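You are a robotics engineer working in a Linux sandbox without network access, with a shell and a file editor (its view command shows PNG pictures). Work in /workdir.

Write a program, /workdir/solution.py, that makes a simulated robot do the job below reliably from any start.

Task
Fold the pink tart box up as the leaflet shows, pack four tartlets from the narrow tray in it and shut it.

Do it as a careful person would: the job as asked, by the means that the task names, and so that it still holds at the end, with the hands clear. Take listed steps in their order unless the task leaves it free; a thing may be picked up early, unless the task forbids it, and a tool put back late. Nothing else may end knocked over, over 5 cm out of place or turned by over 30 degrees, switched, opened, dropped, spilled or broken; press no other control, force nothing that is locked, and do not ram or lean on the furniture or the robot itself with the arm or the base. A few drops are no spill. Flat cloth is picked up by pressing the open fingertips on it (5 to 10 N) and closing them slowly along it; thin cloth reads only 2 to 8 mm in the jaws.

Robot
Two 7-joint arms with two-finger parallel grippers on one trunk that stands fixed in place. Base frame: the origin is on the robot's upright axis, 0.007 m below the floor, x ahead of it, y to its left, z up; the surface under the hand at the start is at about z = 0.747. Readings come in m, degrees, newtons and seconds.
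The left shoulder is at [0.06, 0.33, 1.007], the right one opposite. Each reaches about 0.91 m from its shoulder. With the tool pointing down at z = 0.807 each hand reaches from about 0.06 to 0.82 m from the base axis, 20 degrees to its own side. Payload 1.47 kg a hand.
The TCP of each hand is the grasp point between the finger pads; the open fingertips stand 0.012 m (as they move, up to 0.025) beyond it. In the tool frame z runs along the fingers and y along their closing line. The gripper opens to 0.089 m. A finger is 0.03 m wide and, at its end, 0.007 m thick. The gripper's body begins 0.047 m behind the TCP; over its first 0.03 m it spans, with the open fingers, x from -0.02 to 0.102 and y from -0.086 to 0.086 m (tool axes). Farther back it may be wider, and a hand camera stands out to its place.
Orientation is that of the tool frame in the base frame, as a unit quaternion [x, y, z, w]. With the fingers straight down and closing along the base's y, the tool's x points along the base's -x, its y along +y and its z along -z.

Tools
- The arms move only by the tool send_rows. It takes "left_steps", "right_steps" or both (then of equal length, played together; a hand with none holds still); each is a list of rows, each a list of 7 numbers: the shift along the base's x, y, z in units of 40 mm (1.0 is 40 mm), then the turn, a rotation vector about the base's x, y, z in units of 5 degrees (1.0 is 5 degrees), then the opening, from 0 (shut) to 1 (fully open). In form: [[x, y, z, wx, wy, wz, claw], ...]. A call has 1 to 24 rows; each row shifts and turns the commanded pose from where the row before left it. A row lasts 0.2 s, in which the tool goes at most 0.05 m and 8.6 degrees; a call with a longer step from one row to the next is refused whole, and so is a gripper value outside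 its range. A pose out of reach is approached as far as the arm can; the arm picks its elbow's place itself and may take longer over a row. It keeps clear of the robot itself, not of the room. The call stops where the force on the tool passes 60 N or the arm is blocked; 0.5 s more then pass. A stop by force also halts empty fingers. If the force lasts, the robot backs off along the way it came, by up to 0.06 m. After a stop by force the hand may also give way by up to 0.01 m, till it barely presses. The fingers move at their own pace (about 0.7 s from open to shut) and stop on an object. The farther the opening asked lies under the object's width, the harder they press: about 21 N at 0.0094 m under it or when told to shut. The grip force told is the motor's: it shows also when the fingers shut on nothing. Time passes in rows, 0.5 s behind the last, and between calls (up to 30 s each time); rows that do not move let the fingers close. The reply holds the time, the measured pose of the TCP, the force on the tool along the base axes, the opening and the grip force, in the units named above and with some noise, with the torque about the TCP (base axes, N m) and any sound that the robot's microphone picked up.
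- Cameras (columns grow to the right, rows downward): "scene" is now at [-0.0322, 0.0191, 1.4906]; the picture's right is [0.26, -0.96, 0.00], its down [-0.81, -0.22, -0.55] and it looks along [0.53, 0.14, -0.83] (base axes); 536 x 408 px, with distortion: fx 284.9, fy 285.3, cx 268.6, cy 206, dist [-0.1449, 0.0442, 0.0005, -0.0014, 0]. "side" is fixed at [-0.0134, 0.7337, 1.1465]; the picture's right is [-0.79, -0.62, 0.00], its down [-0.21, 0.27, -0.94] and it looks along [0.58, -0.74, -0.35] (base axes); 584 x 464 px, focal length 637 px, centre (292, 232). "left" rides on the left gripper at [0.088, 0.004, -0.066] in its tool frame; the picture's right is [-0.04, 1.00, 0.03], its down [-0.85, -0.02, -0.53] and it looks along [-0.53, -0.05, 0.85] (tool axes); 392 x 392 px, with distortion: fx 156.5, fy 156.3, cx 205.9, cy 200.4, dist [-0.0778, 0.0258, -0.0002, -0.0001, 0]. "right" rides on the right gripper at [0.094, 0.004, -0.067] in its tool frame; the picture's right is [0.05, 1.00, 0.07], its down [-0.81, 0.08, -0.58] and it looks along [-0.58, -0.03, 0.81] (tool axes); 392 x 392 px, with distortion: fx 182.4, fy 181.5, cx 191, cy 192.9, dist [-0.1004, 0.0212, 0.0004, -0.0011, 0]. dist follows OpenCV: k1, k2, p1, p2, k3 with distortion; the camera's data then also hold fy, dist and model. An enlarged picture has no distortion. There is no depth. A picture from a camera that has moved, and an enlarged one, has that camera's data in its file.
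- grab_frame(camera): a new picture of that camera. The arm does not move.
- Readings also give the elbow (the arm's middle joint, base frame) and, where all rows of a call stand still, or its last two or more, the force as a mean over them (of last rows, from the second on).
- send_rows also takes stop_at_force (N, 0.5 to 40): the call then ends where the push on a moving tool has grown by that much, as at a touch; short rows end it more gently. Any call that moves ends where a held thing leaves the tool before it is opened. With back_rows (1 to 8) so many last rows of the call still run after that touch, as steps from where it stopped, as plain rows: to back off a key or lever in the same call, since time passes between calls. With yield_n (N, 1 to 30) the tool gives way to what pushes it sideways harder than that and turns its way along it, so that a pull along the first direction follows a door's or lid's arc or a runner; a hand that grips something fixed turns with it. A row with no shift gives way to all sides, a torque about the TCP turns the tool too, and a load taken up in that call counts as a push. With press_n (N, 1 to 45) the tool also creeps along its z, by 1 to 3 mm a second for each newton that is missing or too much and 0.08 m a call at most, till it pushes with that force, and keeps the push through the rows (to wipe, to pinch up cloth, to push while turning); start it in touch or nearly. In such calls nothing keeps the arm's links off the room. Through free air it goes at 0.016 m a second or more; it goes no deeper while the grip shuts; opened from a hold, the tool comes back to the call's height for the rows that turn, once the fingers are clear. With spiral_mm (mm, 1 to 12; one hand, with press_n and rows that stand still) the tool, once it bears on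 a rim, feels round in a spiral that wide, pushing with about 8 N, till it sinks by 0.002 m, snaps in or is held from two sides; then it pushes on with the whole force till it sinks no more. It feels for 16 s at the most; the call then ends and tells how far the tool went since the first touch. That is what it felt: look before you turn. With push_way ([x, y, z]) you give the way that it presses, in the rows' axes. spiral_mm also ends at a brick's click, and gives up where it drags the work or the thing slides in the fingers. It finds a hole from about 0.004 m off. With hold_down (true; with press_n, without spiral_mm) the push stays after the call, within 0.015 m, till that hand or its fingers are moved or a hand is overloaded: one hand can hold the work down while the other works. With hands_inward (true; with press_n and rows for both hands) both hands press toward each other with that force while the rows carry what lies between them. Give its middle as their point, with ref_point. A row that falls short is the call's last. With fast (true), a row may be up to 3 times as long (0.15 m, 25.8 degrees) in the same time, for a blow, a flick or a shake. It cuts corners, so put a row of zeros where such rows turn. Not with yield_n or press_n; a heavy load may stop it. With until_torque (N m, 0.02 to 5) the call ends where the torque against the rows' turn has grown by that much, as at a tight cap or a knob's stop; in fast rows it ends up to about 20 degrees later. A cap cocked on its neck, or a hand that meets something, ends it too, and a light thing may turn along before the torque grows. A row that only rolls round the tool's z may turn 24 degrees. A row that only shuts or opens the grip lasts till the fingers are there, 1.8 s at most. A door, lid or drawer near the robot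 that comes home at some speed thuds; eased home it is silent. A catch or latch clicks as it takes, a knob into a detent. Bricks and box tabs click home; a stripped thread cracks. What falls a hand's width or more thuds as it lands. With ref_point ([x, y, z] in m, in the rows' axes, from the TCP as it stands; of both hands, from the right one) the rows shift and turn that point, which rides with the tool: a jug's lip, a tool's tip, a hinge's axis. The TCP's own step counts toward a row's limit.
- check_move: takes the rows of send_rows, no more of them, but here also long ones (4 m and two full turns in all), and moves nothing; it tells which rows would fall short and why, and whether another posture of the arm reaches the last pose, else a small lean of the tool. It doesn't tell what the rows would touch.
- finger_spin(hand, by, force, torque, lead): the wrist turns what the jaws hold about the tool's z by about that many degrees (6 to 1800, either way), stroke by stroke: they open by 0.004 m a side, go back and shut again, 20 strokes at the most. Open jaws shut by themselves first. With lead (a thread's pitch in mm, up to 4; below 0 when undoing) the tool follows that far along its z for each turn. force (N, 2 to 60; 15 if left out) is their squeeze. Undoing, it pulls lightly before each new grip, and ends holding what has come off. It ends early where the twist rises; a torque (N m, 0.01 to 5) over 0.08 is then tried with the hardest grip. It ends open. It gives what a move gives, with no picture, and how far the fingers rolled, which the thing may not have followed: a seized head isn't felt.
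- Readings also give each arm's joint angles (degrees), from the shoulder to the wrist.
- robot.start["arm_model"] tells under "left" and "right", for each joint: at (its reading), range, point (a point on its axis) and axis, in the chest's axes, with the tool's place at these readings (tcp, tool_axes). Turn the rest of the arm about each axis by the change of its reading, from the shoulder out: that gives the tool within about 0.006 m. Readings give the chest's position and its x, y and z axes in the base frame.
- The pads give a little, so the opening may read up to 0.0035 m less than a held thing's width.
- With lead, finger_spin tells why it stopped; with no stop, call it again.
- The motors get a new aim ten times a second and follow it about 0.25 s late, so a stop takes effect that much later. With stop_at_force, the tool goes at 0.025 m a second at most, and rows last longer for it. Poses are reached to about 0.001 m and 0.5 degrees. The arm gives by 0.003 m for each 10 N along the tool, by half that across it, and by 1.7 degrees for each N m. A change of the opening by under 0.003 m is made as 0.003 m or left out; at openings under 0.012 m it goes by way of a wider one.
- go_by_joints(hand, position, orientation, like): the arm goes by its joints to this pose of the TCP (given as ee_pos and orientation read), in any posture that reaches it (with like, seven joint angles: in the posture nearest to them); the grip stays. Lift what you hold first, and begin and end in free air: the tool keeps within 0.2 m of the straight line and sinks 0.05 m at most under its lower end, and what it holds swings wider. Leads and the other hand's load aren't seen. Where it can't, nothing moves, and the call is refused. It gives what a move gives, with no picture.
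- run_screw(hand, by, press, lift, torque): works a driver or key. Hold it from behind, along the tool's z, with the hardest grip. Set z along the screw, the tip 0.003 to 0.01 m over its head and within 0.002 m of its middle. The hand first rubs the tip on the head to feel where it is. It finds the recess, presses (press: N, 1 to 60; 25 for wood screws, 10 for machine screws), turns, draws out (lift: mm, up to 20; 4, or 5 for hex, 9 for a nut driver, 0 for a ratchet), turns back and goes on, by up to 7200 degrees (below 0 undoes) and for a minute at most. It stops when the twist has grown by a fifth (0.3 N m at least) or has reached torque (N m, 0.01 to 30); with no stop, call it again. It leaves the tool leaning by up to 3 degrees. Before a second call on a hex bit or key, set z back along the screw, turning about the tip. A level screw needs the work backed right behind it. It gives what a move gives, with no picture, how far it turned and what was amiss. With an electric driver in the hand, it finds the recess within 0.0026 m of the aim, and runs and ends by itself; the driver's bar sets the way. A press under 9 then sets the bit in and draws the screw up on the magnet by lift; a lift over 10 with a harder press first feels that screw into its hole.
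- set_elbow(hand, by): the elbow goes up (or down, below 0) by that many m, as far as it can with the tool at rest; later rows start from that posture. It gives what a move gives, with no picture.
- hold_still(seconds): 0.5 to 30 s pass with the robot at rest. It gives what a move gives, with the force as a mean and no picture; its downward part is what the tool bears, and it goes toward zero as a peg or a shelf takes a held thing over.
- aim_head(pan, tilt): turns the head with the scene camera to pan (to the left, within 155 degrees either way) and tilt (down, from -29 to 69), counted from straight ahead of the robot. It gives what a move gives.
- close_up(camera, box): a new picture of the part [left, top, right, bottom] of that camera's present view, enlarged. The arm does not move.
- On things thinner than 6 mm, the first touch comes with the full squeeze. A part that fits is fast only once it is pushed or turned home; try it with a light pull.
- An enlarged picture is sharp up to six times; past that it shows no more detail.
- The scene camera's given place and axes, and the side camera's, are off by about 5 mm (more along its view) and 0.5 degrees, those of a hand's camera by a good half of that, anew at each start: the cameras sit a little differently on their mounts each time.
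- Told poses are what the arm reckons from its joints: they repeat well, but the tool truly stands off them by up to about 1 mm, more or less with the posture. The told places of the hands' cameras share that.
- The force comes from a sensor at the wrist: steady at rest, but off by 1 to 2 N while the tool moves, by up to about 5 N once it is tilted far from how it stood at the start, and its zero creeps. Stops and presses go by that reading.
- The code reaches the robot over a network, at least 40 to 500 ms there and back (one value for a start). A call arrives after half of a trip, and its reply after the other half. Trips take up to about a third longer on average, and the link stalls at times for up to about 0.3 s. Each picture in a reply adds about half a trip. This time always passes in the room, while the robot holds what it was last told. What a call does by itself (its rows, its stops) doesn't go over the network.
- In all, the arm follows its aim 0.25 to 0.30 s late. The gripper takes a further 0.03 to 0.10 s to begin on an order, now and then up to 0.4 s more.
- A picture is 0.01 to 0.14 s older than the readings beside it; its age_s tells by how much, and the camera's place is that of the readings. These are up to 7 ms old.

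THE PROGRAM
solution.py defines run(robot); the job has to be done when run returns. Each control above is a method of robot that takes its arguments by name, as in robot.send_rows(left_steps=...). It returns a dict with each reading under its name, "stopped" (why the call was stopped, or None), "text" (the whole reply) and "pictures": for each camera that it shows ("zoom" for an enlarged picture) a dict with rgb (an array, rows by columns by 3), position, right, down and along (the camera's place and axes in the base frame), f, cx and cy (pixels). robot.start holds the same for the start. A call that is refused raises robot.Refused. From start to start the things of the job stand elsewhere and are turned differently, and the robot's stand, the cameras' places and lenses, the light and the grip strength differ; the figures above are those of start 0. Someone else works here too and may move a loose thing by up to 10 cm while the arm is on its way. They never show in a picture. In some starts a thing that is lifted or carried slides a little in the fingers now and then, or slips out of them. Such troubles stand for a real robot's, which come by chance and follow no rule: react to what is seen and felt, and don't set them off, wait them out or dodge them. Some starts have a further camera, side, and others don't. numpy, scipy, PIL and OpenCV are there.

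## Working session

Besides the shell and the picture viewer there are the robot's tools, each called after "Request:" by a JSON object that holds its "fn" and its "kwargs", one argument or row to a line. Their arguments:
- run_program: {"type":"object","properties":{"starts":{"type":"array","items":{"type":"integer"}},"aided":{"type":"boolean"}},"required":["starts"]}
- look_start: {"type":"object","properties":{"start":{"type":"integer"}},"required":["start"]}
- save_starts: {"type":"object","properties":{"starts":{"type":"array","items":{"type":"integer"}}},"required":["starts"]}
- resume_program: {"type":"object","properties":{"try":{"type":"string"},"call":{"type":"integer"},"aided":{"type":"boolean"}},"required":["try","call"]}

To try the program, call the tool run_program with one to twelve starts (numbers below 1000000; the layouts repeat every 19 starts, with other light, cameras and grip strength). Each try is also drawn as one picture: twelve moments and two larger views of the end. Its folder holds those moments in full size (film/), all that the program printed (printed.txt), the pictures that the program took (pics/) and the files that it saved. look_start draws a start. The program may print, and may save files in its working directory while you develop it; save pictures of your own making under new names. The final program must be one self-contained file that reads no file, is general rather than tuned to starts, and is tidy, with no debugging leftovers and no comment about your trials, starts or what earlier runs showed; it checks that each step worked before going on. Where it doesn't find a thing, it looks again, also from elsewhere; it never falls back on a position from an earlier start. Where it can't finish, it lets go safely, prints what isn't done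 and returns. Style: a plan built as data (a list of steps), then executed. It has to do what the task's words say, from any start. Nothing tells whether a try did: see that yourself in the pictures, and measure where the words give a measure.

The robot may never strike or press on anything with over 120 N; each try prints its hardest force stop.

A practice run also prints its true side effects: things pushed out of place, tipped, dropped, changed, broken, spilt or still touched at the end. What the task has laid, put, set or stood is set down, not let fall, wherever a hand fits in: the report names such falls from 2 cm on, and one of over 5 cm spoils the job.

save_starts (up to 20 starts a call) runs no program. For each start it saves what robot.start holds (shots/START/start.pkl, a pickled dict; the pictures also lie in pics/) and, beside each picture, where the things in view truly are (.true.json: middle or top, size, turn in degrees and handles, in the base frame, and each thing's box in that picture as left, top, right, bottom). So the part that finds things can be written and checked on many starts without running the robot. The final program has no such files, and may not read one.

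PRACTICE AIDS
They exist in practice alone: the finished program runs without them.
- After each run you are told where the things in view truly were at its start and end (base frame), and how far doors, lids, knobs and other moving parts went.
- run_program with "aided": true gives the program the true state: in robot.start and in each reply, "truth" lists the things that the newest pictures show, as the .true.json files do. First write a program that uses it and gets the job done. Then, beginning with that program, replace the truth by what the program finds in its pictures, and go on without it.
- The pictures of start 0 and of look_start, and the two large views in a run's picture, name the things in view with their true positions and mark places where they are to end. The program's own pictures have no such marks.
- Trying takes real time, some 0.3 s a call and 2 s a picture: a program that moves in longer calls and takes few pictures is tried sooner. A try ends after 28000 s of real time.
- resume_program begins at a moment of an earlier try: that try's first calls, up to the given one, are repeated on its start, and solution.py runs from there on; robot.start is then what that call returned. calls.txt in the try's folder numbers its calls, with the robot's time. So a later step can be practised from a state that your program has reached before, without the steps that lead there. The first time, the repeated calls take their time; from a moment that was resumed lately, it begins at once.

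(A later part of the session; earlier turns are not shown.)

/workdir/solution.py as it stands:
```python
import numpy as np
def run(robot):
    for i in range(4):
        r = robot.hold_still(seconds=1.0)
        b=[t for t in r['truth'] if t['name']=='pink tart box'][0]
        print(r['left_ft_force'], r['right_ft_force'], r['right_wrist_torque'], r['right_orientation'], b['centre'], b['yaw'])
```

```bash
cd /workdir && cat src/d_motion.py
```

```text
class Hand:
    """Moves one hand along waypoints."""

    def __init__(self, rig, name):
        self.rig, self.name = rig, name
        self.side = 1 if name == "left" else -1
        self.arm = Arm(rig.reply["arm_model"][name], np.round(rig.reply["chest position"], 3))
        self.way = Way(self.pose, self.width)
        self.tare = self.force
        self.laden = False

    def reading(self, name):
        return np.array(self.rig.reply[f"{self.name}_{name}"], float)

    @property
    def pose(self):
        pose = shift(*1000 * self.reading("ee_pos"))
        pose[:3, :3] = Rotation.from_quat(self.reading("orientation")).as_matrix()
        return pose

    @property
    def width(self):
        return float(1000 * self.reading("gripper_width"))

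    @property
    def joints(self):
        return self.reading("joint angles")

    @property
    def force(self):
        return self.reading("ft_force")

    @property
    def balls(self):
        return self.arm.balls(self.joints[None], self.width)[0]

    def command(self, control, **arguments):
        stopped = self.rig.call(control, **arguments)["stopped"]
        if stopped:
            for hand in self.rig.hands:
                hand.way = Way(hand.pose, hand.way.width)
            raise (Slipped if "left the tool" in stopped else Trouble)(f"the {self.name} hand {stopped}")

    def go(self, ways):
        """Pass through the waypoints in straight lines."""
        track = [self.way]
        for way in ways:
            last = track[-1]
            by, about = between(last.pose, way.pose)
            count = int(np.ceil(max(np.linalg.norm(by) / way.pace, np.linalg.norm(about) / 7.5,
                                    abs(way.width - last.width) / 2 / way.pace, 1)))
            if way.pose[2, 3] < self.rig.table + 80:
                count = max(count, int(np.ceil(-by[2] / SINK)))
            for part in np.linspace(0, 1, count + 1)[1:]:
                pose = turn(*part * about) @ last.pose
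                pose[:3, 3] = last.pose[:3, 3] + part * by
                track.append(Way(pose, last.width + part * (way.width - last.width)))
        track = track[1:]
        while track:
            chunk, track = track[:24], track[24:]
            rows = [[*(between(a.pose, b.pose) / vec([40], [5])).ravel(), np.clip(b.width / OPEN, 0, 1)]
                    for a, b in zip([self.way] + chunk, chunk)]
            self.way, kept = chunk[-1], self.rig.other(self).way
            try:
                self.command("send_rows", **{f"{self.name}_steps": np.array(rows).tolist()})
            except Slipped as slip:
                # Fingers that were only pressed apart read as a grip, and as a slip afterwards.
                if self.laden:
                    raise
                track = chunk[int(re.search(r"row (\d+)|$", str(slip)).group(1) or len(chunk)) - 1:] + track
                self.rig.other(self).go([kept])
                return self.go(track)
            if np.linalg.norm((self.pose - self.way.pose)[:3, 3]) > 7 + 1.3 * np.linalg.norm(self.force):
                self.way = Way(self.pose, self.way.width)
                raise Trouble(f"the {self.name} hand did not get where it should")

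    def swing(self, pose, joints):
        """Go to a pose by the joints."""
        self.command("go_by_joints", hand=self.name, position=(pose[:3, 3] / 1000).tolist(),
                     orientation=Rotation.from_matrix(pose[:3, :3]).as_quat().tolist(),
                     like=joints.tolist())
        self.way = Way(pose, self.way.width)

    def feel(self, push):
        """Creep on, or back, until the fingers push as hard as asked."""
        along, begin = unit(push.force), self.pose[:3, 3]
        give, step = vec(0.65, 0.65, 0.4), np.zeros(3)
        for count in range(15):
            missing = push.force + self.force - self.tare
            lack = missing @ along
            sideways = (missing - lack * along) * (push.ease and count < 4)
            missing = lack * along * (abs(lack) > push.slack) + sideways * (np.linalg.norm(sideways) > 1.7)
            if not missing.any() or (self.pose[:3, 3] - begin) @ along > push.travel:
                return
            give *= np.where(missing * step < 0, 0.5, 1)
            step = missing * give
            self.go([moved(self.way, step / max(1, np.linalg.norm(step) / 4))])

    def grip_gently(self):
        """Close the jaws step by step on something soft; gives the opening that holds it."""
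        touched = False
        for width in np.arange(59, 36, -3.1):
            self.go([self.way._replace(width=width)] * 2)
            log("grip", round(width, 1), round(self.width, 1), self.reading("finger_force"))  #DEV
            if touched or self.reading("finger_force") > 2.5:
                return width
            touched = self.reading("finger_force") > 0.7
        raise Trouble(f"the {self.name} hand found nothing to grip")

    def perform(self, ways):
        """Do a stroke; what a push finds out about the place carries over to the rest of it."""
        self.tare = self.force
        found, batch = np.zeros(3), []
        for way in ways:
            way = moved(way, found)
            if way.push:
                # An arm that presses down strays outward; one that pushes outward sinks.
                outward = unit((way.pose[:3, 3] - self.arm.points[1]) * (1, 1, 0))
                force = way.push.force
                self.go(batch + [moved(way, 0.2 * force[2] * outward + 0.12 * (force @ outward) * UP)])
                self.feel(way.push)
                found, batch = found + (self.way.pose - way.pose)[:3, 3], []
            else:
                batch.append(way)
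            if way.wait:
                self.go(batch)
                self.rig.call("hold_still", seconds=way.wait)
                batch = []
            if way.load or way.push: loaded(self, way)  #DEV
            if np.linalg.norm(self.force - self.tare) < way.load:
                raise Slipped(f"the {self.name} hand does not feel the card")
        self.go(batch)


# One way to do a stroke: the stroke, its waypoints, the first posture, and the arm along it.
Option = namedtuple("Option", "cost stroke ways joints balls")


def stay(pose, width):
    """The stroke that consists of one pose."""
    return lambda: [Way(pose, width)]


def crowding(room):
    return np.where(room < 0, np.inf, np.maximum(0, 25 - room) / 5)


class Rig:
    """The robot, with what it needs to keep its arms clear of the room and of each other."""

    def __init__(self, robot):
        self.robot, self.reply = robot, robot.start
        self.left, self.right = self.hands = Hand(self, "left"), Hand(self, "right")
        self.table = TABLE
        self.wall = min(-510.0, (self.right.balls @ (0, 1, 0, -1)).min() - 12)      # free at least this far right
        self.things = self.card = np.zeros((0, 4))
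        self.holder = None      # the hand that pins the box down
        self.heard = ""

    def call(self, control, **arguments):
        self.reply = getattr(self.robot, control)(**arguments)
        self.heard += "".join(re.findall(r"heard:.*", self.reply["text"]))
        return self.reply

    def other(self, hand):
        return self.right if hand is self.left else self.left

    def room(self, balls):
        """How far the balls keep from the table, the things on it, the wall and the mast."""
        x, y, z, radius = np.moveaxis(balls[..., 2:, :], -1, 0)
        planes = np.minimum(np.minimum(z - self.table, y - self.wall), np.hypot(x + 60, y) - 90) - radius
        return np.minimum(planes.min(axis=-1), gap(balls[..., 2:, :], self.things))

    def options(self, hand, strokes):
        """The postures in which the hand can do one of these strokes, best first."""
        if not strokes:
            return []
        ways = [stroke() for stroke in strokes]
        seeds = [hand.joints] + [(j1, -10, j3, 120, j5, 70, 0) for j1, j3, j5
                                 in product((-20, 30, 80), (-50, 0, 50), (-70, 0, 70))]
        index = np.repeat(np.arange(len(strokes)), len(seeds))
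        poses = np.array([[way.pose for way in each] for each in ways])
        joints, _ = hand.arm.solve(np.tile(seeds, (len(strokes), 1)), poses[index, 0], 60)
        joints = first = (joints + 180) % 360 - 180
        cost = (1.5 * index / len(strokes) + np.abs(joints - hand.joints).max(axis=1) / 150
                + (joints[:, 2] / 70) ** 2 + (joints[:, 4] / 140) ** 2)
        worst, balls = np.zeros(len(index)), []
        for step, way in enumerate(ways[0]):
            joints, miss = hand.arm.solve(joints, poses[index, step], 12)
            balls.append(hand.arm.balls(joints, way.width))
            strain = crowding(hand.arm.slack(joints) - 5) + crowding(self.room(balls[-1][:, :-4]))
            worst = np.maximum(worst, np.where(miss > 1, np.inf, strain))
        cost, balls = cost + worst, np.stack(balls, 1)
        options = []
        for i in np.argsort(cost)[:np.isfinite(cost).sum()]:
            if not any(o.ways is ways[index[i]] and np.abs(o.joints - first[i]).max() < 25 for o in options):
                options.append(Option(cost[i], strokes[index[i]], ways[index[i]], first[i], balls[i]))
        return options

    def route(self, hand, option):
        """A free way to the start of a stroke: straight out, over by the joints, straight in."""
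        others = self.other(hand).balls

        def room(joints, width):
            balls = hand.arm.balls(joints, width)
            return np.column_stack([self.room(balls), gap(balls, self.card), gap(balls, others)])

        def exits(joints, way):
            found = []
            for back, out, up in ((0, 0, 0), (0, 0, 60), (0, 90, 40), (60, 90, 110),
                                  (0, 180, 110), (60, 180, 220), (80, 280, 160)):
                by, track = vec(-back, hand.side * out, up), [joints[None]]
                for part in np.linspace(0, 1, 7)[1:]:
                    reached, miss = hand.arm.solve(track[-1], shift(*part * by) @ way.pose, 6)
                    track.append(reached)
                rooms = room(np.vstack(track), max(way.width, hand.way.width))
                if miss[0] < 1 and hand.arm.slack(reached)[0] > 3 and (rooms > np.minimum(10, rooms[0] - 3)).all():
                    found.append((np.linalg.norm(by), shift(*by) @ way.pose, reached[0]))
            return found

        if gap(option.balls[0], others) < 3:
            return None
        pairs = product(exits(hand.joints, hand.way), exits(option.joints, option.ways[0]))
        for (_, out, before), (_, over, after) in sorted(pairs, key=lambda pair: pair[0][0] + pair[1][0]):
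            track = np.linspace(before, after, int(np.abs(after - before).max() / 4) + 6)
            path = hand.arm.forward(track)[0][:, :3, 3]
            stray = np.linalg.norm(path - np.linspace(path[0], path[-1], len(path)), axis=1).max()
            sag, rooms = path[[0, -1], 2].min() - path[:, 2].min(), room(track, hand.way.width)
            if (rooms > np.clip(rooms[[0, -1]].min(axis=0) - 1, 3, 15)).all() and stray < 150 and sag < 35:
                return out, over, after
        return None

    def travel(self, hand, option):
        """Bring the hand to the start of a stroke, if there is a free way."""
        route = self.route(hand, option)
        if route is None:
            return False
        out, over, joints = route
        if not np.allclose(out, hand.way.pose):
            hand.go([Way(out, hand.way.width)])
        try:
            hand.swing(over, joints)
        except self.robot.Refused:
            return False
        first = option.ways[0]
        if not np.allclose(over, first.pose) or first.width != hand.way.width:
            hand.go([first])
        return True

    def reach(self, hand, options):
        """Bring the hand to the start of the best stroke it can get to, if need be by way of parking."""
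        for parked in (None, hand, self.other(hand)):
            if parked and parked is not self.holder:
                self.park(parked)
            for option in options[:8]:
                if self.travel(hand, option):
                    return option
        raise NoWay(f"the {hand.name} hand finds no free way")

    def park(self, hand):
        """Lift the hand out of the way, to its own side."""
        spot = shift(330, 340 if hand is self.left else -300, self.table + 290)
        if np.linalg.norm((hand.way.pose - spot)[:3, 3]) > 20:
            strokes = [stay(spot @ turn(z=yaw) @ DOWN, hand.way.width) for yaw in (0, 180, 90, 270)]
            any(self.travel(hand, option) for option in self.options(hand, strokes)[:12])
```

```bash
cd /workdir && cat src/f_strokes.py
```

```text
# ---------------------------------------------------------------- strokes

ABOVE = 85.0    # fingertips at this height pass over the standing walls
SET = 4.0       # seconds that a crease needs to take a fold


def finger(frame, at, attitude, width, spot=(0, 0), **more):
    """The waypoint that puts a spot (tool x, y) of the fingers' end at a place in the frame."""
    return Way(frame @ shift(*at) @ attitude @ DOWN @ shift(-spot[0], -spot[1], -tip(width)), width, **more)


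def arc(radius, angle, along=0.0):
    """A point on the outer face of a panel, in its crease's frame."""
    return vec(radius * cos(angle) + CARD / 2 * sin(angle), along, radius * sin(angle) - CARD / 2 * cos(angle))


def pin(box, lean, x, y, width=OPEN, yaw=0.0, force=36.0):
    """Press the base or the lid onto the table with spread fingers, leaning across their closing line."""
    beyond, raised = max(0, y - HALF_Y), box.angle["back wall"] + box.angle["lid"] / 2

    def way(z, angle=0.0, **more):
        at = x, y + beyond * (cos(angle) - 1), z + beyond * sin(angle)
        return finger(box.frame(), at, turn(z=yaw) @ turn(x=-lean), width, (PAD * np.sign(lean), 0), **more)

    push = Push(-force * UP, 1.5 + force / 12, 8, ease=True)
    down = [way(2, angle, pace=SLOW) for angle in np.linspace(raised, 0, 4)] if beyond else [way(2)]
    return [way(ABOVE, raised), *down, way(CARD / 2 - 0.47 * force, push=push, load=force / 2, pause=True)]


def drag(box, by, lean):
    """Slide the box a little way under the fingertips."""
    above, touch, press = pin(box, lean, 0, 0, force=8)
    return [above, touch, press, Way(shift(*by) @ press.pose, OPEN, CREEP), moved(above, by)]


def let_go(way, width=40.0):
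    """Open the jaws and draw the fingers back."""
    free = Way(way.pose, width)
    return [free, free, Way(way.pose @ shift(z=-65), width)]


def tow(box, panel, goal):
    """Pinch a standing side and slide the box by it to where the goal lies."""
    angle = box.angle[panel]

    def way(part, radius, width, lift=0.0, **more):
        there = Box(box.middle + part * (goal.middle - box.middle), box.yaw + part * (goal.yaw - box.yaw))
        return finger(there.crease(panel), (radius * cos(angle), 0, radius * sin(angle) + lift),
                      turn(y=90 - angle), width, **more)

    ways = [way(0, ABOVE, 50), way(0, 30, 50), way(0, 30, 0, pace=CREEP)]
    ways += [way(part, 30, 0, 3, pace=SLOW) for part in np.linspace(0, 1, 9)]
    ways.append(way(1, 30, 0, wait=0.5))
    return ways + let_go(ways[-1])


def pad_corner(frame, at, toward, width, yaw=9.0, tilt=7.0, **more):
    """The waypoint that leads with one corner of the outer finger's pad."""
    attitude = turn(x=-13 * toward) @ turn(z=yaw * toward) @ turn(y=tilt)
    return finger(frame, at, attitude, width, (PAD * toward, width / 2), **more)


def peel(box, panel, along, toward, force):
    """Break the crease of a flat panel: a pad bears on its edge and leads it up by friction.

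    Each lift leaves the edge a little higher, so the pad gets a deeper hold for the next.
    """
    frame = box.laid_open().crease(panel)

    def way(angle, out, up=0.0, pace=CREEP, **more):
        at = arc(length(panel) + out, angle, along) + up * UP
        return pad_corner(frame, at, toward, 50, 2, 4, pace=pace, **more)

    ways = [way(0, 6, ABOVE, FAST), way(0, 6, 10, FAST)]
    for peak, wait, load in ((3.5, 0, 0), (20, SET / 2, 2.5), (45, SET / 2, 2.0)):
        ways += [way(0, 6, -1.5, push=Push(-4 * UP, 1.2, 3)), way(0, 0, -1.5),
                 way(0, -7, -1.5, CREEP / 2, push=Push(-force * frame[:3, 0], 1.0, 25))]
        ways += [way(angle, -7, pace=CREEP / 2) for angle in np.linspace(0, peak, int(peak / 7) + 2)[1:]]
        ways += [way(peak, -7, wait=wait, load=load), way(peak, 3, pace=CREEP / 2),
                 way(0, 6, length(panel) * sin(peak))]
    return ways + [way(0, 6, ABOVE, FAST)]


def scoop(frame, reach, along, toward, begin, until):
    """Get a pad under the edge of a panel that stands a little off the table, and raise it."""
    def way(angle, out, up=0.0):
        at = arc(reach, angle, along) + vec(out, 0, up - np.interp(angle, (35, 75), (9, 17)))
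        return pad_corner(frame, at, toward, np.interp(angle, (30, 70), (50, 22)))

    return [way(begin, 9, ABOVE), way(begin, 9)] + [
        way(angle, np.interp(angle, (40, 70), (-3, 0))) for angle in np.linspace(begin, until, 9)]


def fold_up(box, panel, along, aside, toward, peak):
    """Bend a peeled panel past the angle that it is to spring back to."""
    frame, reach, along = box.laid_open().crease(panel), length(panel), along + aside * toward

    def way(at):
        return pad_corner(frame, at + (0, along, 0), toward, 22)

    ways = scoop(frame, reach, along, toward, np.clip(box.angle[panel] - 20, 14, 60), 85)
    ways += [way(arc(reach - 15, angle)) for angle in np.linspace(95, peak, 6)]
    ways[-1] = ways[-1]._replace(wait=SET, load=2.5)
    ways += [way(arc(reach - 13, angle)) for angle in np.linspace(peak, 80, 4)[1:]]
    return ways + [way(vec(10, 0, ABOVE))]


def swing_ear(box, panel, peak, yaw):
    """Sweep an ear round its crease with the shut fingers."""
    x, y = (1 if "near" in panel else -1), (1 if "back" in panel else -1)

    def way(angle, height=12, **more):
        at = x * (HALF_X - 45 * sin(angle)), y * (87.7 + 45 * cos(angle)), height
        return finger(box.frame(), at, turn(z=yaw), 0, **more)

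    last = peak - 21
    ways = [way(-60, ABOVE)] + [way(angle) for angle in np.linspace(-60, last, 11)]
    ways[-1] = ways[-1]._replace(wait=SET, load=0.1)
    ways += [way(last - back) for back in (20, 40, 60)]
    return ways + [way(last - 60, ABOVE)]


def raise_wall(box, wall, span, reach, toward, course):
    """Stand up the panel at the wall's far end, pinch it, and lift the wall by it.

    The course lists the wall's angle, the slope of the pinched panel and how long to stay so.
    """
    frame = box.crease(wall)

    def way(angle, slope, width=0.0, **more):
        at = vec(span * cos(angle), 0, span * sin(angle)) + arc(reach - 22, slope)
        return finger(frame, at, turn(y=90 - slope), width, (0, width / 2 + CARD / 2), **more)

    ways = scoop(frame @ shift(span), reach, PAD * toward, toward, 14, 80)
    ways += [way(0, 85, 22), way(0, 85, pace=CREEP / 2)]
    for before, (*after, wait) in zip([(0, 85)] + course, course):
        ways += [way(*state) for state in np.linspace(before[:2], after, 9)[1:]]
        ways[-1] = ways[-1]._replace(wait=wait)
    return ways + let_go(ways[-1])


def roll_over(box):
    """One fingertip holds the front wall upright, the other leads the inner wall over the ears."""
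    frame = box.crease("front wall") @ shift(y=-45)

    def way(angle, slope, radius, pace=SLOW):
        outer = arc(radius, angle)
        inner = arc(WALL, angle) + arc(4, angle + 90) + arc(np.interp(slope, (146, 230), (33, 44)), slope)
        x, _, z = inner - outer
        width = np.hypot(x, z)
        return finger(frame, outer, turn(y=heading((-x, z))), width, (0, width / 2), pace=pace)

    first = way(70, 138, 45)
    ways = [moved(first, place(frame, (x, 0, z)) - frame[:3, 3]) for x, z in ((60, 40), (60, 0))]
    ways += [first, way(80, 142, 44), way(88, 146, 43)]
    ways += [way(88, slope, radius, CREEP) for slope, radius
             in ((163, 42), (180, 40), (195, 36), (210, 30), (225, 25), (238, 21))]
    return ways + squeeze(frame)


def squeeze(frame):
    """Shut the jaws on the double wall and roll them, which lifts the tabs over the base.

    They ease off while the other hand presses the wall's top down, and then shut once more.
    """
    def way(lean, apart, x, width=0.0, **more):
        pose = finger(frame, (x, 0, 17), turn(y=lean), apart, (0, apart / 2)).pose
        return Way(pose, width, CREEP / 2, **more)

    ways = [way(-10, 30, 7.5, 30), way(-10, 25, 7.5), way(-7, 20, 5.5), way(-4, 14, 3.5), way(-1, 9, 1.5),
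            way(2, 7, 0.8), way(0, 7, 0.8, 9, pause=True), way(0, 6, 0.8, wait=SET / 4), way(0, 6, 0.8, 14)]
    return ways + let_go(ways[-1], 30)


def seat_tabs(box, lean, yaw):
    """Pin the base while the inner wall is led over, then press on the top of the double wall."""
    def way(y, z, **more):
        return finger(box.frame(), (64, y, z), turn(z=yaw) @ turn(x=-lean), 0, **more)

    top = 3 - HALF_Y
    ways = pin(box, lean, 0, 35)
    return ways + [ways[0], way(0, ABOVE), way(top, ABOVE), way(top, WALL + 6),
                   way(top, WALL - 7, pace=CREEP, push=Push(-24 * UP, 4, 6))]


def lead_lid(box, lean):
    """Lead the lid over from behind and press it down, with the second finger behind the back wall."""
    frame = box.crease("back wall")

    def lift(wall, slope, lean, radius=150.0, width=0.0, off=0.0):
        at = arc(WALL, wall) + arc(radius, slope) + arc(off, slope - 90)
        return finger(frame, at, turn(y=lean), width, (0, -width / 2 - THICK), pace=SLOW)

    def lower(slope, off=0.0, pace=CREEP / 2, **more):
        behind = arc(36, 90) + vec(2 + off, 0, 0)
        x, _, z = arc(WALL, 90) + arc(68, slope) - behind
        width = np.hypot(x, z)
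        return finger(frame, behind, turn(y=heading((-x, z))), width, (0, width / 2), pace=pace, **more)

    now = box.angle["back wall"], box.angle["back wall"] + box.angle["lid"]
    over = [moved(lift(*now, lean, 195, off=30), 40 * UP), lift(*now, lean, 195, off=30), lift(*now, lean, off=30)]
    over += [lift(*state) for state in np.linspace((*now, lean), (88, max(115, now[1]), 38), 5)]
    over += [lift(89, max(138, now[1]), 38, 78, 80), lower(148, 4, CREEP), lower(157, 1, CREEP, pause=True)]
    free = lower(180, 7)
    return over + [lower(164), lower(171, pause=True),
                   lower(178), lower(183.5, wait=SET), moved(free, 3 * UP), moved(free, 70 * UP)]


def tuck_flap(box):
    """Keep the box from sliding while the lid comes over, then bend the flap in behind the front wall."""
    def way(y, z, lean=12.0, **more):
        return finger(box.frame(), (0, y, z), turn(x=lean) @ turn(z=180), 0, (-PAD, 0), **more)

    return [way(-110, ABOVE, 40), way(-105, 40, 40), way(-91.5, 40, 40, pace=CREEP, pause=True),
            way(-130, 45, 40), way(-130, 72), way(-100, 71, pace=CREEP), way(-88, 64, pace=CREEP),
            way(-75, 61, pace=CREEP, pause=True), way(-95, 63, pace=CREEP), way(-170, 150)]


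def carry(box, tartlet, slot, grip, pitch):
    """The fingertips' way from over a tartlet to its slot in the box, kept low outside it.

    The jaws close along the heading grip at first, and across the slot's diagonal in the box.
    """
    goal = place(box.frame(), slot)
    twist = (box.yaw + heading(slot) - grip) % 180 - 90

    def way(at, height, part, pace=SLOW * 2):
        attitude = turn(z=grip + part * twist) @ turn(x=pitch) @ shift(z=abs(pitch) / 8 - 8)
        return finger(shift(*at[:2], box.middle[2] + 19), (0, 0, height), attitude, 50, pace=pace)._replace(width=70)

    before = goal + unit(tartlet - goal) * min(190, np.linalg.norm(tartlet - goal))
    return [way(tartlet, 85, 0), way(tartlet, 35, 0), way(tartlet, 0, 0, CREEP), way(tartlet, 28, 0, CREEP * 2),
            way(before, 62, 0.5), way(goal, 62, 1), way(goal, 8, 1), way(goal, -2.5, 1, CREEP / 2), way(goal, 85, 1)]
```

```bash
cd /workdir && cat src/g_job.py
```

```text
# ---------------------------------------------------------------- the job

SLOTS = 35.0 * np.array([(-1, 1, 0), (-1, -1, 0), (1, 1, 0), (1, -1, 0)])


def as_balls(points, radius):
    return np.column_stack([points, np.full(len(points), radius)])


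def apart(points, others):
    """How far each point lies from the nearest of the others, seen from above."""
    return np.linalg.norm(points[:, None, :2] - others[None, :, :2], axis=2).min(axis=1, initial=1e3)


class Stroke(namedtuple("Stroke", "job shape arguments flip")):
    """A motion of one hand that is laid out anew, each time, for where the box then is."""

    def __call__(self):
        ways = self.shape(self.job.box, *self.arguments)
        return flipped(ways) if self.flip else ways


def elbow_room(work, help_):
    """How near two arms come when they take turns, the helping one first."""
    helps, works = ([option.balls[part] for part in turns(option.ways)] for option in (help_, work))
    order = [balls for pair in zip(helps, works) for balls in pair]
    return min(gap(moving, resting[-1]).min() for resting, moving in zip(order, order[1:]))


class Job:
    """Carries out the steps of the plan."""

    def __init__(self, robot):
        self.rig = Rig(robot)
        self.eyes = Eyes(self.rig)
        self.box = Box((450, 0, TABLE), 180)
        self.around = self.tartlets = np.zeros((0, 3))
        self.nearest = 0.0      # so near to the robot the table is known to bear the box
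        self.touched = ()       # the creases that the present step works on
        self.peeled = []        # a panel's name for each try to peel it
        self.hold = None        # the stroke by which a hand holds the box
        self.way_out = []       # that hand's way back
        self.pressed = {}       # the creases that it keeps flat, with the angles they spring back to

    # ------------------------------------------------------------ seeing

    def look(self, unsure=(), learn=False):
        """Update the box from new pictures; tells how far it has moved."""
        before, self.box = self.box, self.eyes.follow(self.box, unsure, learn)
        self.rig.table = self.box.middle[2] - CARD / 2
        self.rig.wall = min(self.rig.wall, RIM.points(self.box)[:, 1].min() - 55)
        self.around = self.around[apart(self.around, self.tartlets) > 35]
        self.rig.things = np.vstack([as_balls(self.around, 4), as_balls(self.tartlets - 15 * UP, 27)])
        self.assume({})
        return self.box.distance(before)

    def assume(self, angles):
        self.box = self.box.folded(angles)
        self.rig.card = as_balls(self.box.raised_points(), 0)

    def expect(self, angles):
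        """Measure creases that should now stand at about these angles."""
        self.assume(angles)
        self.look(tuple(angles))

    def confirm(self):
        """Look once more before touching: the box may have been moved while the arms were on their way."""
        if self.look() > 20:
            raise Moved("the box has been moved")

    # ------------------------------------------------------------ handling

    def strokes(self, shape, *choices, flips=(False, True)):
        """The strokes of this shape for all choices of its arguments."""
        return [Stroke(self, shape, arguments, flip) for arguments in product(*choices) for flip in flips]

    def pins(self, hand, *spots):
        """The strokes that pin the box at one of the spots and keep clear of its walls."""
        card = as_balls(self.box.folded({"back wall": 0.0, "lid": 0.0}).raised_points(), 0)
        strokes = [stroke for spot in spots
                   for stroke in self.strokes(pin, -hand.side * vec(20, 30, 10, 40), *zip(spot))]
        return [stroke for stroke in strokes if gap(hand_at(stroke()[-2])[:-2], card) > 0]

    def release(self):
        hand = self.rig.holder
        if hand:
            self.rig.park(self.rig.other(hand))
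            self.rig.holder = self.hold = None
            hand.go(self.way_out)
            if self.pressed:
                self.expect(self.pressed)

    def bring(self, hand, strokes):
        """Bring one hand to the start of one of the strokes, with the other out of the way."""
        self.release()
        other = self.rig.other(hand)
        self.rig.park(other)
        options = self.rig.options(hand, strokes)
        option = self.rig.reach(hand, [o for o in options if gap(o.balls, other.balls).min() > 0])
        self.confirm()
        return option.stroke

    def alone(self, hand, strokes):
        hand.perform(self.bring(hand, strokes)())

    def take_hold(self, hand, option):
        """Do the first turn of a helping stroke."""
        self.release()
        self.rig.park(self.rig.other(hand))
        self.rig.reach(hand, [option])
        self.confirm()
        ways = option.stroke()[turns(option.ways)[0]]
        on_lid = (np.linalg.inv(self.box.frame()) @ ways[-1].pose)[1, 3] > HALF_Y + WALL
        self.rig.holder, self.hold, self.way_out = hand, option.stroke, ways[-2::-1]
        self.pressed = {panel: self.box.angle[panel] for panel in ("back wall", "lid") if on_lid}
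        hand.perform(ways)
        self.assume(dict.fromkeys(self.pressed, 0.0))

    def bring_both(self, choices):
        """Let one hand hold the box and bring the other to its work; gives that hand and its stroke."""
        rig, pairs = self.rig, []
        for hand, strokes, helps in choices:
            helper, options = rig.other(hand), rig.options(hand, strokes)[:24]
            if rig.holder is helper and self.hold in helps:
                costs = np.array([o.cost + crowding(gap(o.balls, helper.balls).min()) for o in options])
                for i in np.argsort(costs)[:min(3, np.isfinite(costs).sum())]:
                    if rig.travel(hand, options[i]):
                        return hand, options[i].stroke
            pairs += product([hand], options, rig.options(helper, helps)[:40])
        costs = np.array([work.cost + help_.cost + crowding(elbow_room(work, help_)) for _, work, help_ in pairs])
        paired(pairs, costs)  #DEV
        for i in np.argsort(costs)[:min(6, np.isfinite(costs).sum())]:
            hand, work, help_ = pairs[i]
            try:
                self.take_hold(rig.other(hand), help_)
                return hand, rig.reach(hand, [work]).stroke
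            except NoWay as trouble:
                print(trouble)
        raise NoWay("the hands do not both fit at the box")

    def together(self, *choices):
        """One hand works and the other helps, by turns; a choice is (hand, its strokes, helping strokes)."""
        hand, stroke = self.bring_both(choices)
        self.confirm()
        works, helps = ([ways[part] for part in turns(ways)] for ways in (stroke(), self.hold()))
        hand.perform(works[0])
        for help_, work in zip(helps[1:], works[1:]):
            self.hold, self.way_out = None, help_[-2::-1]
            self.rig.holder.perform(help_)
            hand.perform(work)

    def retreat(self):
        """Let go and lift both hands off the work, the one that holds it last."""
        for hand in self.rig.hands:
            hand.laden = False
            if hand is not self.rig.holder and hand.pose[2, 3] < self.rig.table + ABOVE + 10:
                hand.go(let_go(Way(hand.pose, 0), max(30, hand.width + 8)))
        self.release()

    def recover(self):
        """Stand back after a mishap and find out how things are."""
        self.retreat()
        try:
            self.look(self.touched)
        except Trouble:
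            for hand in self.rig.hands:
                self.rig.park(hand)
            self.box = self.eyes.find(self.box)
            self.look(self.touched)

    # ------------------------------------------------------------ the steps

    def survey(self):
        """Find the box and all else on the table, and calibrate the cameras on the flat blank."""
        rig = self.rig

        def hover(hand, aside, *attitudes):
            spot = shift(380, aside * hand.side, rig.table + 250)
            return rig.options(hand, [stay(spot @ attitude @ DOWN, 0) for attitude in attitudes])

        self.box = self.eyes.find(self.box)
        self.look(learn=True)
        for hand in rig.hands:
            rig.reach(hand, hover(hand, 160, turn(y=-20) @ turn(z=90)))
        self.look(learn=True)
        self.around = self.eyes.scan(self.box)
        self.look(learn=True)
        for hand in rig.hands:
            any(rig.travel(hand, option) for option in hover(hand, 200, turn(), turn(z=180))[:4])
        self.look(learn=True)
        self.alone(rig.right, self.strokes(pin, *zip((15, 0, 0, OPEN, 0, 6))))
        self.box = self.eyes.touched(self.box, place(rig.right.pose, (0, 0, tip(OPEN)))[2] - PAD * sin(15))
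        rig.right.go([moved(rig.right.way, 120 * UP)])
        self.look(learn=True)
        self.tartlets = self.eyes.tartlets()
        self.nearest = min(self.box.middle[0] - 50, 490)
        return True

    def free_place(self):
        """The best place to be had with room for the fingers all round the box and in reach of both arms."""
        tray = [np.linspace(a, a + 1.08 * (b - a), 8) for a, b in product(self.tartlets, repeat=2)]
        low = np.vstack([as_balls(self.around[self.around[:, 2] < self.rig.table + 50], 0),
                         as_balls(np.reshape(tray, (-1, 3)), 52)])
        low[:, 2] = 0

        def room(box):
            return gap(as_balls(RIM.points(box)[::3] * (1, 1, 0), 0), low)

        def cost(box):
            (x, y, _), askew = box.middle, (box.yaw - 2) % 360 - 180
            return (3 * max(0, 45 - room(box)) + 3 * max(0, self.nearest - x) + 0.5 * abs(x - 500)
                    + 0.4 * abs(y) + 3 * abs(askew) + 0.05 * box.distance(self.box))

        turned = (182 - self.box.yaw + 180) % 360 - 180
        moves = [vec(x, y, 0, turned + yaw) for x, y, yaw
                 in product(range(-120, 181, 15), range(-100, 281, 20), (-8, -4, 0, 4, 8))]
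        least = min(8, room(self.box) - 2)
        for move in sorted(moves, key=lambda move: cost(self.box.changed(move))):
            if all(room(self.box.changed(part * move)) > least for part in np.linspace(0.1, 1, 7)):
                return self.box.changed(move)
        return self.box

    def make_room(self):
        goal = self.free_place()
        if self.box.distance(goal) > 25:
            self.alone(self.rig.right, self.strokes(tow, ["near side"], [goal]))
            self.box = goal
            self.look()
        return self.box.distance(goal) <= 25

    def peel(self, panel, *choices):
        """Lift a flat panel off the table; a choice is (hand, place along the edge, leans, pins)."""
        if self.box.angle[panel] >= 8:
            return
        tries = self.peeled.count(panel)
        if tries % 2:
            # A finger gets no hold where the panel ends just at the table's edge.
            inward = -22 * self.box.laid_open().crease(panel)[:3, 0]
            self.alone(self.rig.right, self.strokes(drag, [inward], (-10, -20, 10)))
            self.look()
        self.peeled.append(panel)
        self.together(*[(hand, self.strokes(peel, [panel], [along], leans, [8 + tries % 3]), pins)
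                        for hand, along, leans, pins in choices])
        self.expect({panel: 22})

    def fold(self, panel, peak, aside, *choices):
        """Peel a panel in line with the pinning hand, then bend it over a little aside from that."""
        self.peel(panel, *choices)
        self.together(*[(hand, self.strokes(fold_up, [panel], [along], [aside], leans, [peak]), pins)
                        for hand, along, leans, pins in choices])

    def side(self, panel):
        out = 1 if "near" in panel else -1
        self.fold(panel, 157, 40, *[
            (hand, 0, [-out * hand.side], self.pins(self.rig.other(hand), (-56 * out, 0, OPEN, 90 * out * hand.side)))
            for hand in self.rig.hands])
        self.assume({ear: -12 for ear in PANELS if PANELS[ear].parent == panel})
        self.expect({panel: 87})
        return self.box.angle[panel] > 75

    def ear(self, panel):
        left, right = self.rig.hands
        hand, pins = (right, self.pins(left, (0, -60))) if "back" in panel else (left, self.pins(right, (0, 35)))
        self.together((hand, self.strokes(swing_ear, [panel], [150], (0, 90, 45, -45)), pins))
        self.expect({panel: 85})
        return self.box.angle[panel] > 60

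    def front_wall(self):
        hand, pins = self.rig.left, self.pins(self.rig.right, (0, 35))
        course = [(88, 100, SET), (8, 118, SET), (42, 102, 0)]
        self.peel("inner wall", (hand, 0, (1, -1), pins))
        self.together((hand, self.strokes(raise_wall, ["front wall"], [WALL], [56.5], (1, -1), [course]), pins))
        self.expect({"front wall": 45, "wall top": 25, "inner wall": 25})
        return self.box.angle["front wall"] > 20

    def inner_wall(self):
        self.rig.heard = ""
        self.together((self.rig.left, self.strokes(roll_over), self.strokes(seat_tabs, (20, 28), (-25, -45))))
        if "click" not in self.rig.heard:
            raise Trouble("the tabs did not click")
        self.assume({"front wall": 90, "wall top": 88, "inner wall": 92, "near side": 89, "far side": 89,
                     "near front ear": 90, "far front ear": 90})
        self.release()
        self.look()
        return True

    def back_wall(self):
        hand, pins = self.rig.right, self.pins(self.rig.left, (0, -30))
        course = [(92, 100, SET), (35, 85, 0)]
        self.peel("flap", (hand, 0, (-1, 1), pins))
        self.together((hand, self.strokes(raise_wall, ["back wall"], [WALL + LID], [48], (-1, 1), [course]), pins))
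        self.expect({"back wall": 31, "lid": 0, "flap": 35})
        return self.box.angle["back wall"] > 15

    def wing(self, panel):
        out = 1 if "near" in panel else -1
        pins = self.pins(self.rig.left, (-34 * out, 205, 56), (-22 * out, 205, 56))
        self.fold(panel, 165, 40, (self.rig.right, 76 * out, [out], pins))
        self.expect({panel: 94})
        return self.box.angle[panel] > 84

    def flap(self):
        self.fold("flap", 112, PAD, (self.rig.right, 0, (-1, 1), self.pins(self.rig.left, (0, 170, 56))))
        self.expect({"flap": 63})
        return self.box.angle["flap"] > 48

    def blocked(self):
        """For each tartlet, which of the slots in the box it blocks."""
        return np.linalg.norm(self.tartlets[:, None, :2] - place(self.box.frame(), SLOTS)[:, :2], axis=2) < 58

    def grips(self, tartlet, slot):
        """The strokes that take the tartlet with room for the fingers, the roomiest first."""
        others = self.tartlets[apart(self.tartlets, tartlet[None]) > 1]
        things = np.vstack([as_balls(self.around, 0), as_balls(others, 27), self.rig.card])

        def room(stroke):
            return gap(hand_at(stroke()[2])[-4:], things)

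        strokes = self.strokes(carry, [tartlet], [slot], range(0, 180, 20), (0, -12, -24))
        return sorted((s for s in strokes if room(s) > 0), key=lambda s: crowding(room(s)) - s.arguments[-1] / 12)

    def pack(self, count):
        hand = self.rig.left
        self.release()
        self.rig.park(self.rig.right)
        self.rig.park(hand)
        self.tartlets = self.eyes.tartlets()
        self.look()
        blocked = self.blocked()
        packed = blocked.sum(axis=1) == 1
        if packed.sum() >= count:
            return True
        if packed.all():
            raise Trouble("no further tartlet is to be seen")
        tartlet = self.tartlets[np.argmax(~packed * (self.tartlets[:, 0] + 1000 * blocked.any(axis=1)))]
        stroke = self.bring(hand, self.grips(tartlet, SLOTS[np.argmin(blocked[packed].any(axis=0))]))
        seen = self.eyes.tartlets(hand)
        log("tartlet", tartlet, seen)  #DEV
        if apart(tartlet[None], seen)[0] > 12:
            raise Moved("the tartlet has been moved")
        ways = stroke._replace(arguments=(seen[np.argmin(apart(seen, tartlet[None]))], *stroke.arguments[1:]))()
        hand.go(ways[:3])
        width = hand.grip_gently()
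        hand.laden = True
        hand.go([way._replace(width=width) for way in ways[3:-1]])
        hand.laden = False
        log("held", hand.width, hand.reading("finger_force"))  #DEV
        hand.go([way._replace(width=width + 12) for way in (ways[-2], *ways[-2:])])
        self.tartlets = self.eyes.tartlets(hand)
        self.look()
        return (self.blocked().sum(axis=1) == 1).sum() >= count

    def shut(self):
        self.together((self.rig.right, self.strokes(lead_lid, (25, 12)), self.strokes(tuck_flap, flips=[False])))
        self.rig.holder = None
        self.assume({"back wall": 90, "near back ear": 90, "far back ear": 90})
        self.expect({"lid": 91, "flap": 88})
        return self.box.angle["lid"] > 86
```

```bash
cd /workdir && cat src/h_plan.py; cat build.py
```

```text
# ---------------------------------------------------------------- the plan

# What a step is for, what does it, with which arguments, and which creases it changes.
Step = namedtuple("Step", "name act arguments creases", defaults=((), ()))

EARS = ("near back ear", "far back ear", "near front ear", "far front ear")
FRONT = ("front wall", "wall top", "inner wall")
BACK = ("back wall", "lid", "flap")

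PLAN = [
    Step("find the blank", Job.survey),
    Step("raise the near side", Job.side, ["near side"], ["near side"]),
    Step("make room round the blank", Job.make_room),
    Step("raise the far side", Job.side, ["far side"], ["far side"]),
    *[Step(f"turn in the {ear}", Job.ear, [ear], [ear]) for ear in EARS],
    Step("raise the front wall", Job.front_wall, creases=FRONT),
    Step("lock the inner wall over the ears", Job.inner_wall, creases=FRONT),
    Step("make room round the lid", Job.make_room),
    Step("raise the back wall and the lid", Job.back_wall, creases=BACK),
    *[Step(f"fold the {wing}", Job.wing, [wing], [wing]) for wing in ("near wing", "far wing")],
    Step("fold the flap", Job.flap, creases=["flap"]),
    *[Step(f"pack tartlet {count}", Job.pack, [count]) for count in (1, 2, 3, 4)],
    Step("shut the lid", Job.shut, creases=BACK),
]
TRIES = 5


def do_step(job, step):
    """Do a step until its own check says that it has worked."""
    job.touched, upset = step.creases, False
    for _ in range(TRIES):
        try:
            if upset:
                job.recover()
            if step.act(job, *step.arguments):
                return True
            upset = False
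            print(f"{step.name}: not yet as it should be")
        except (Trouble, job.rig.robot.Refused) as trouble:
            upset = True
            print(f"{step.name}: {trouble}")
    return False


def run(robot):
    job, remaining = Job(robot), list(PLAN)
    while remaining and do_step(job, remaining[0]):
        remaining.pop(0)
    try:
        job.retreat()
        for hand in job.rig.hands:
            job.rig.park(hand)
    except (Trouble, robot.Refused) as trouble:
        print(f"stand clear: {trouble}")
    print("Not done: " + "; ".join(step.name for step in remaining) if remaining else "The box is packed and shut.")


"""build.py first last [run[:start]] [extra files]  -> solution.py for dev"""
import sys,glob,base64,pickle,os
first,last=int(sys.argv[1]),int(sys.argv[2])
rest=sys.argv[3:]
res=None
if first>0:
    r,_,s=rest.pop(0).partition(':')
    d=glob.glob(f'runs/{int(r):03d}_*start{s or "*"}')[0]; b=open(f'{d}/s{first-1:02d}.pkl','rb').read(); res=base64.b64encode(b).decode()
    print('resume',d[5:],pickle.loads(b)['n'])
src=''.join(open(f).read() for f in sorted(glob.glob('src/*.py')))
src+=open('dev/glue.py').read()
for f in rest: src+=open(f).read()
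src+=f'\nFIRST,LAST,RESUME={first},{last},{res!r}\n'+os.environ.get('X','')+'\n'
open('solution.py','w').write(src)
compile(src,'solution.py','exec')
```

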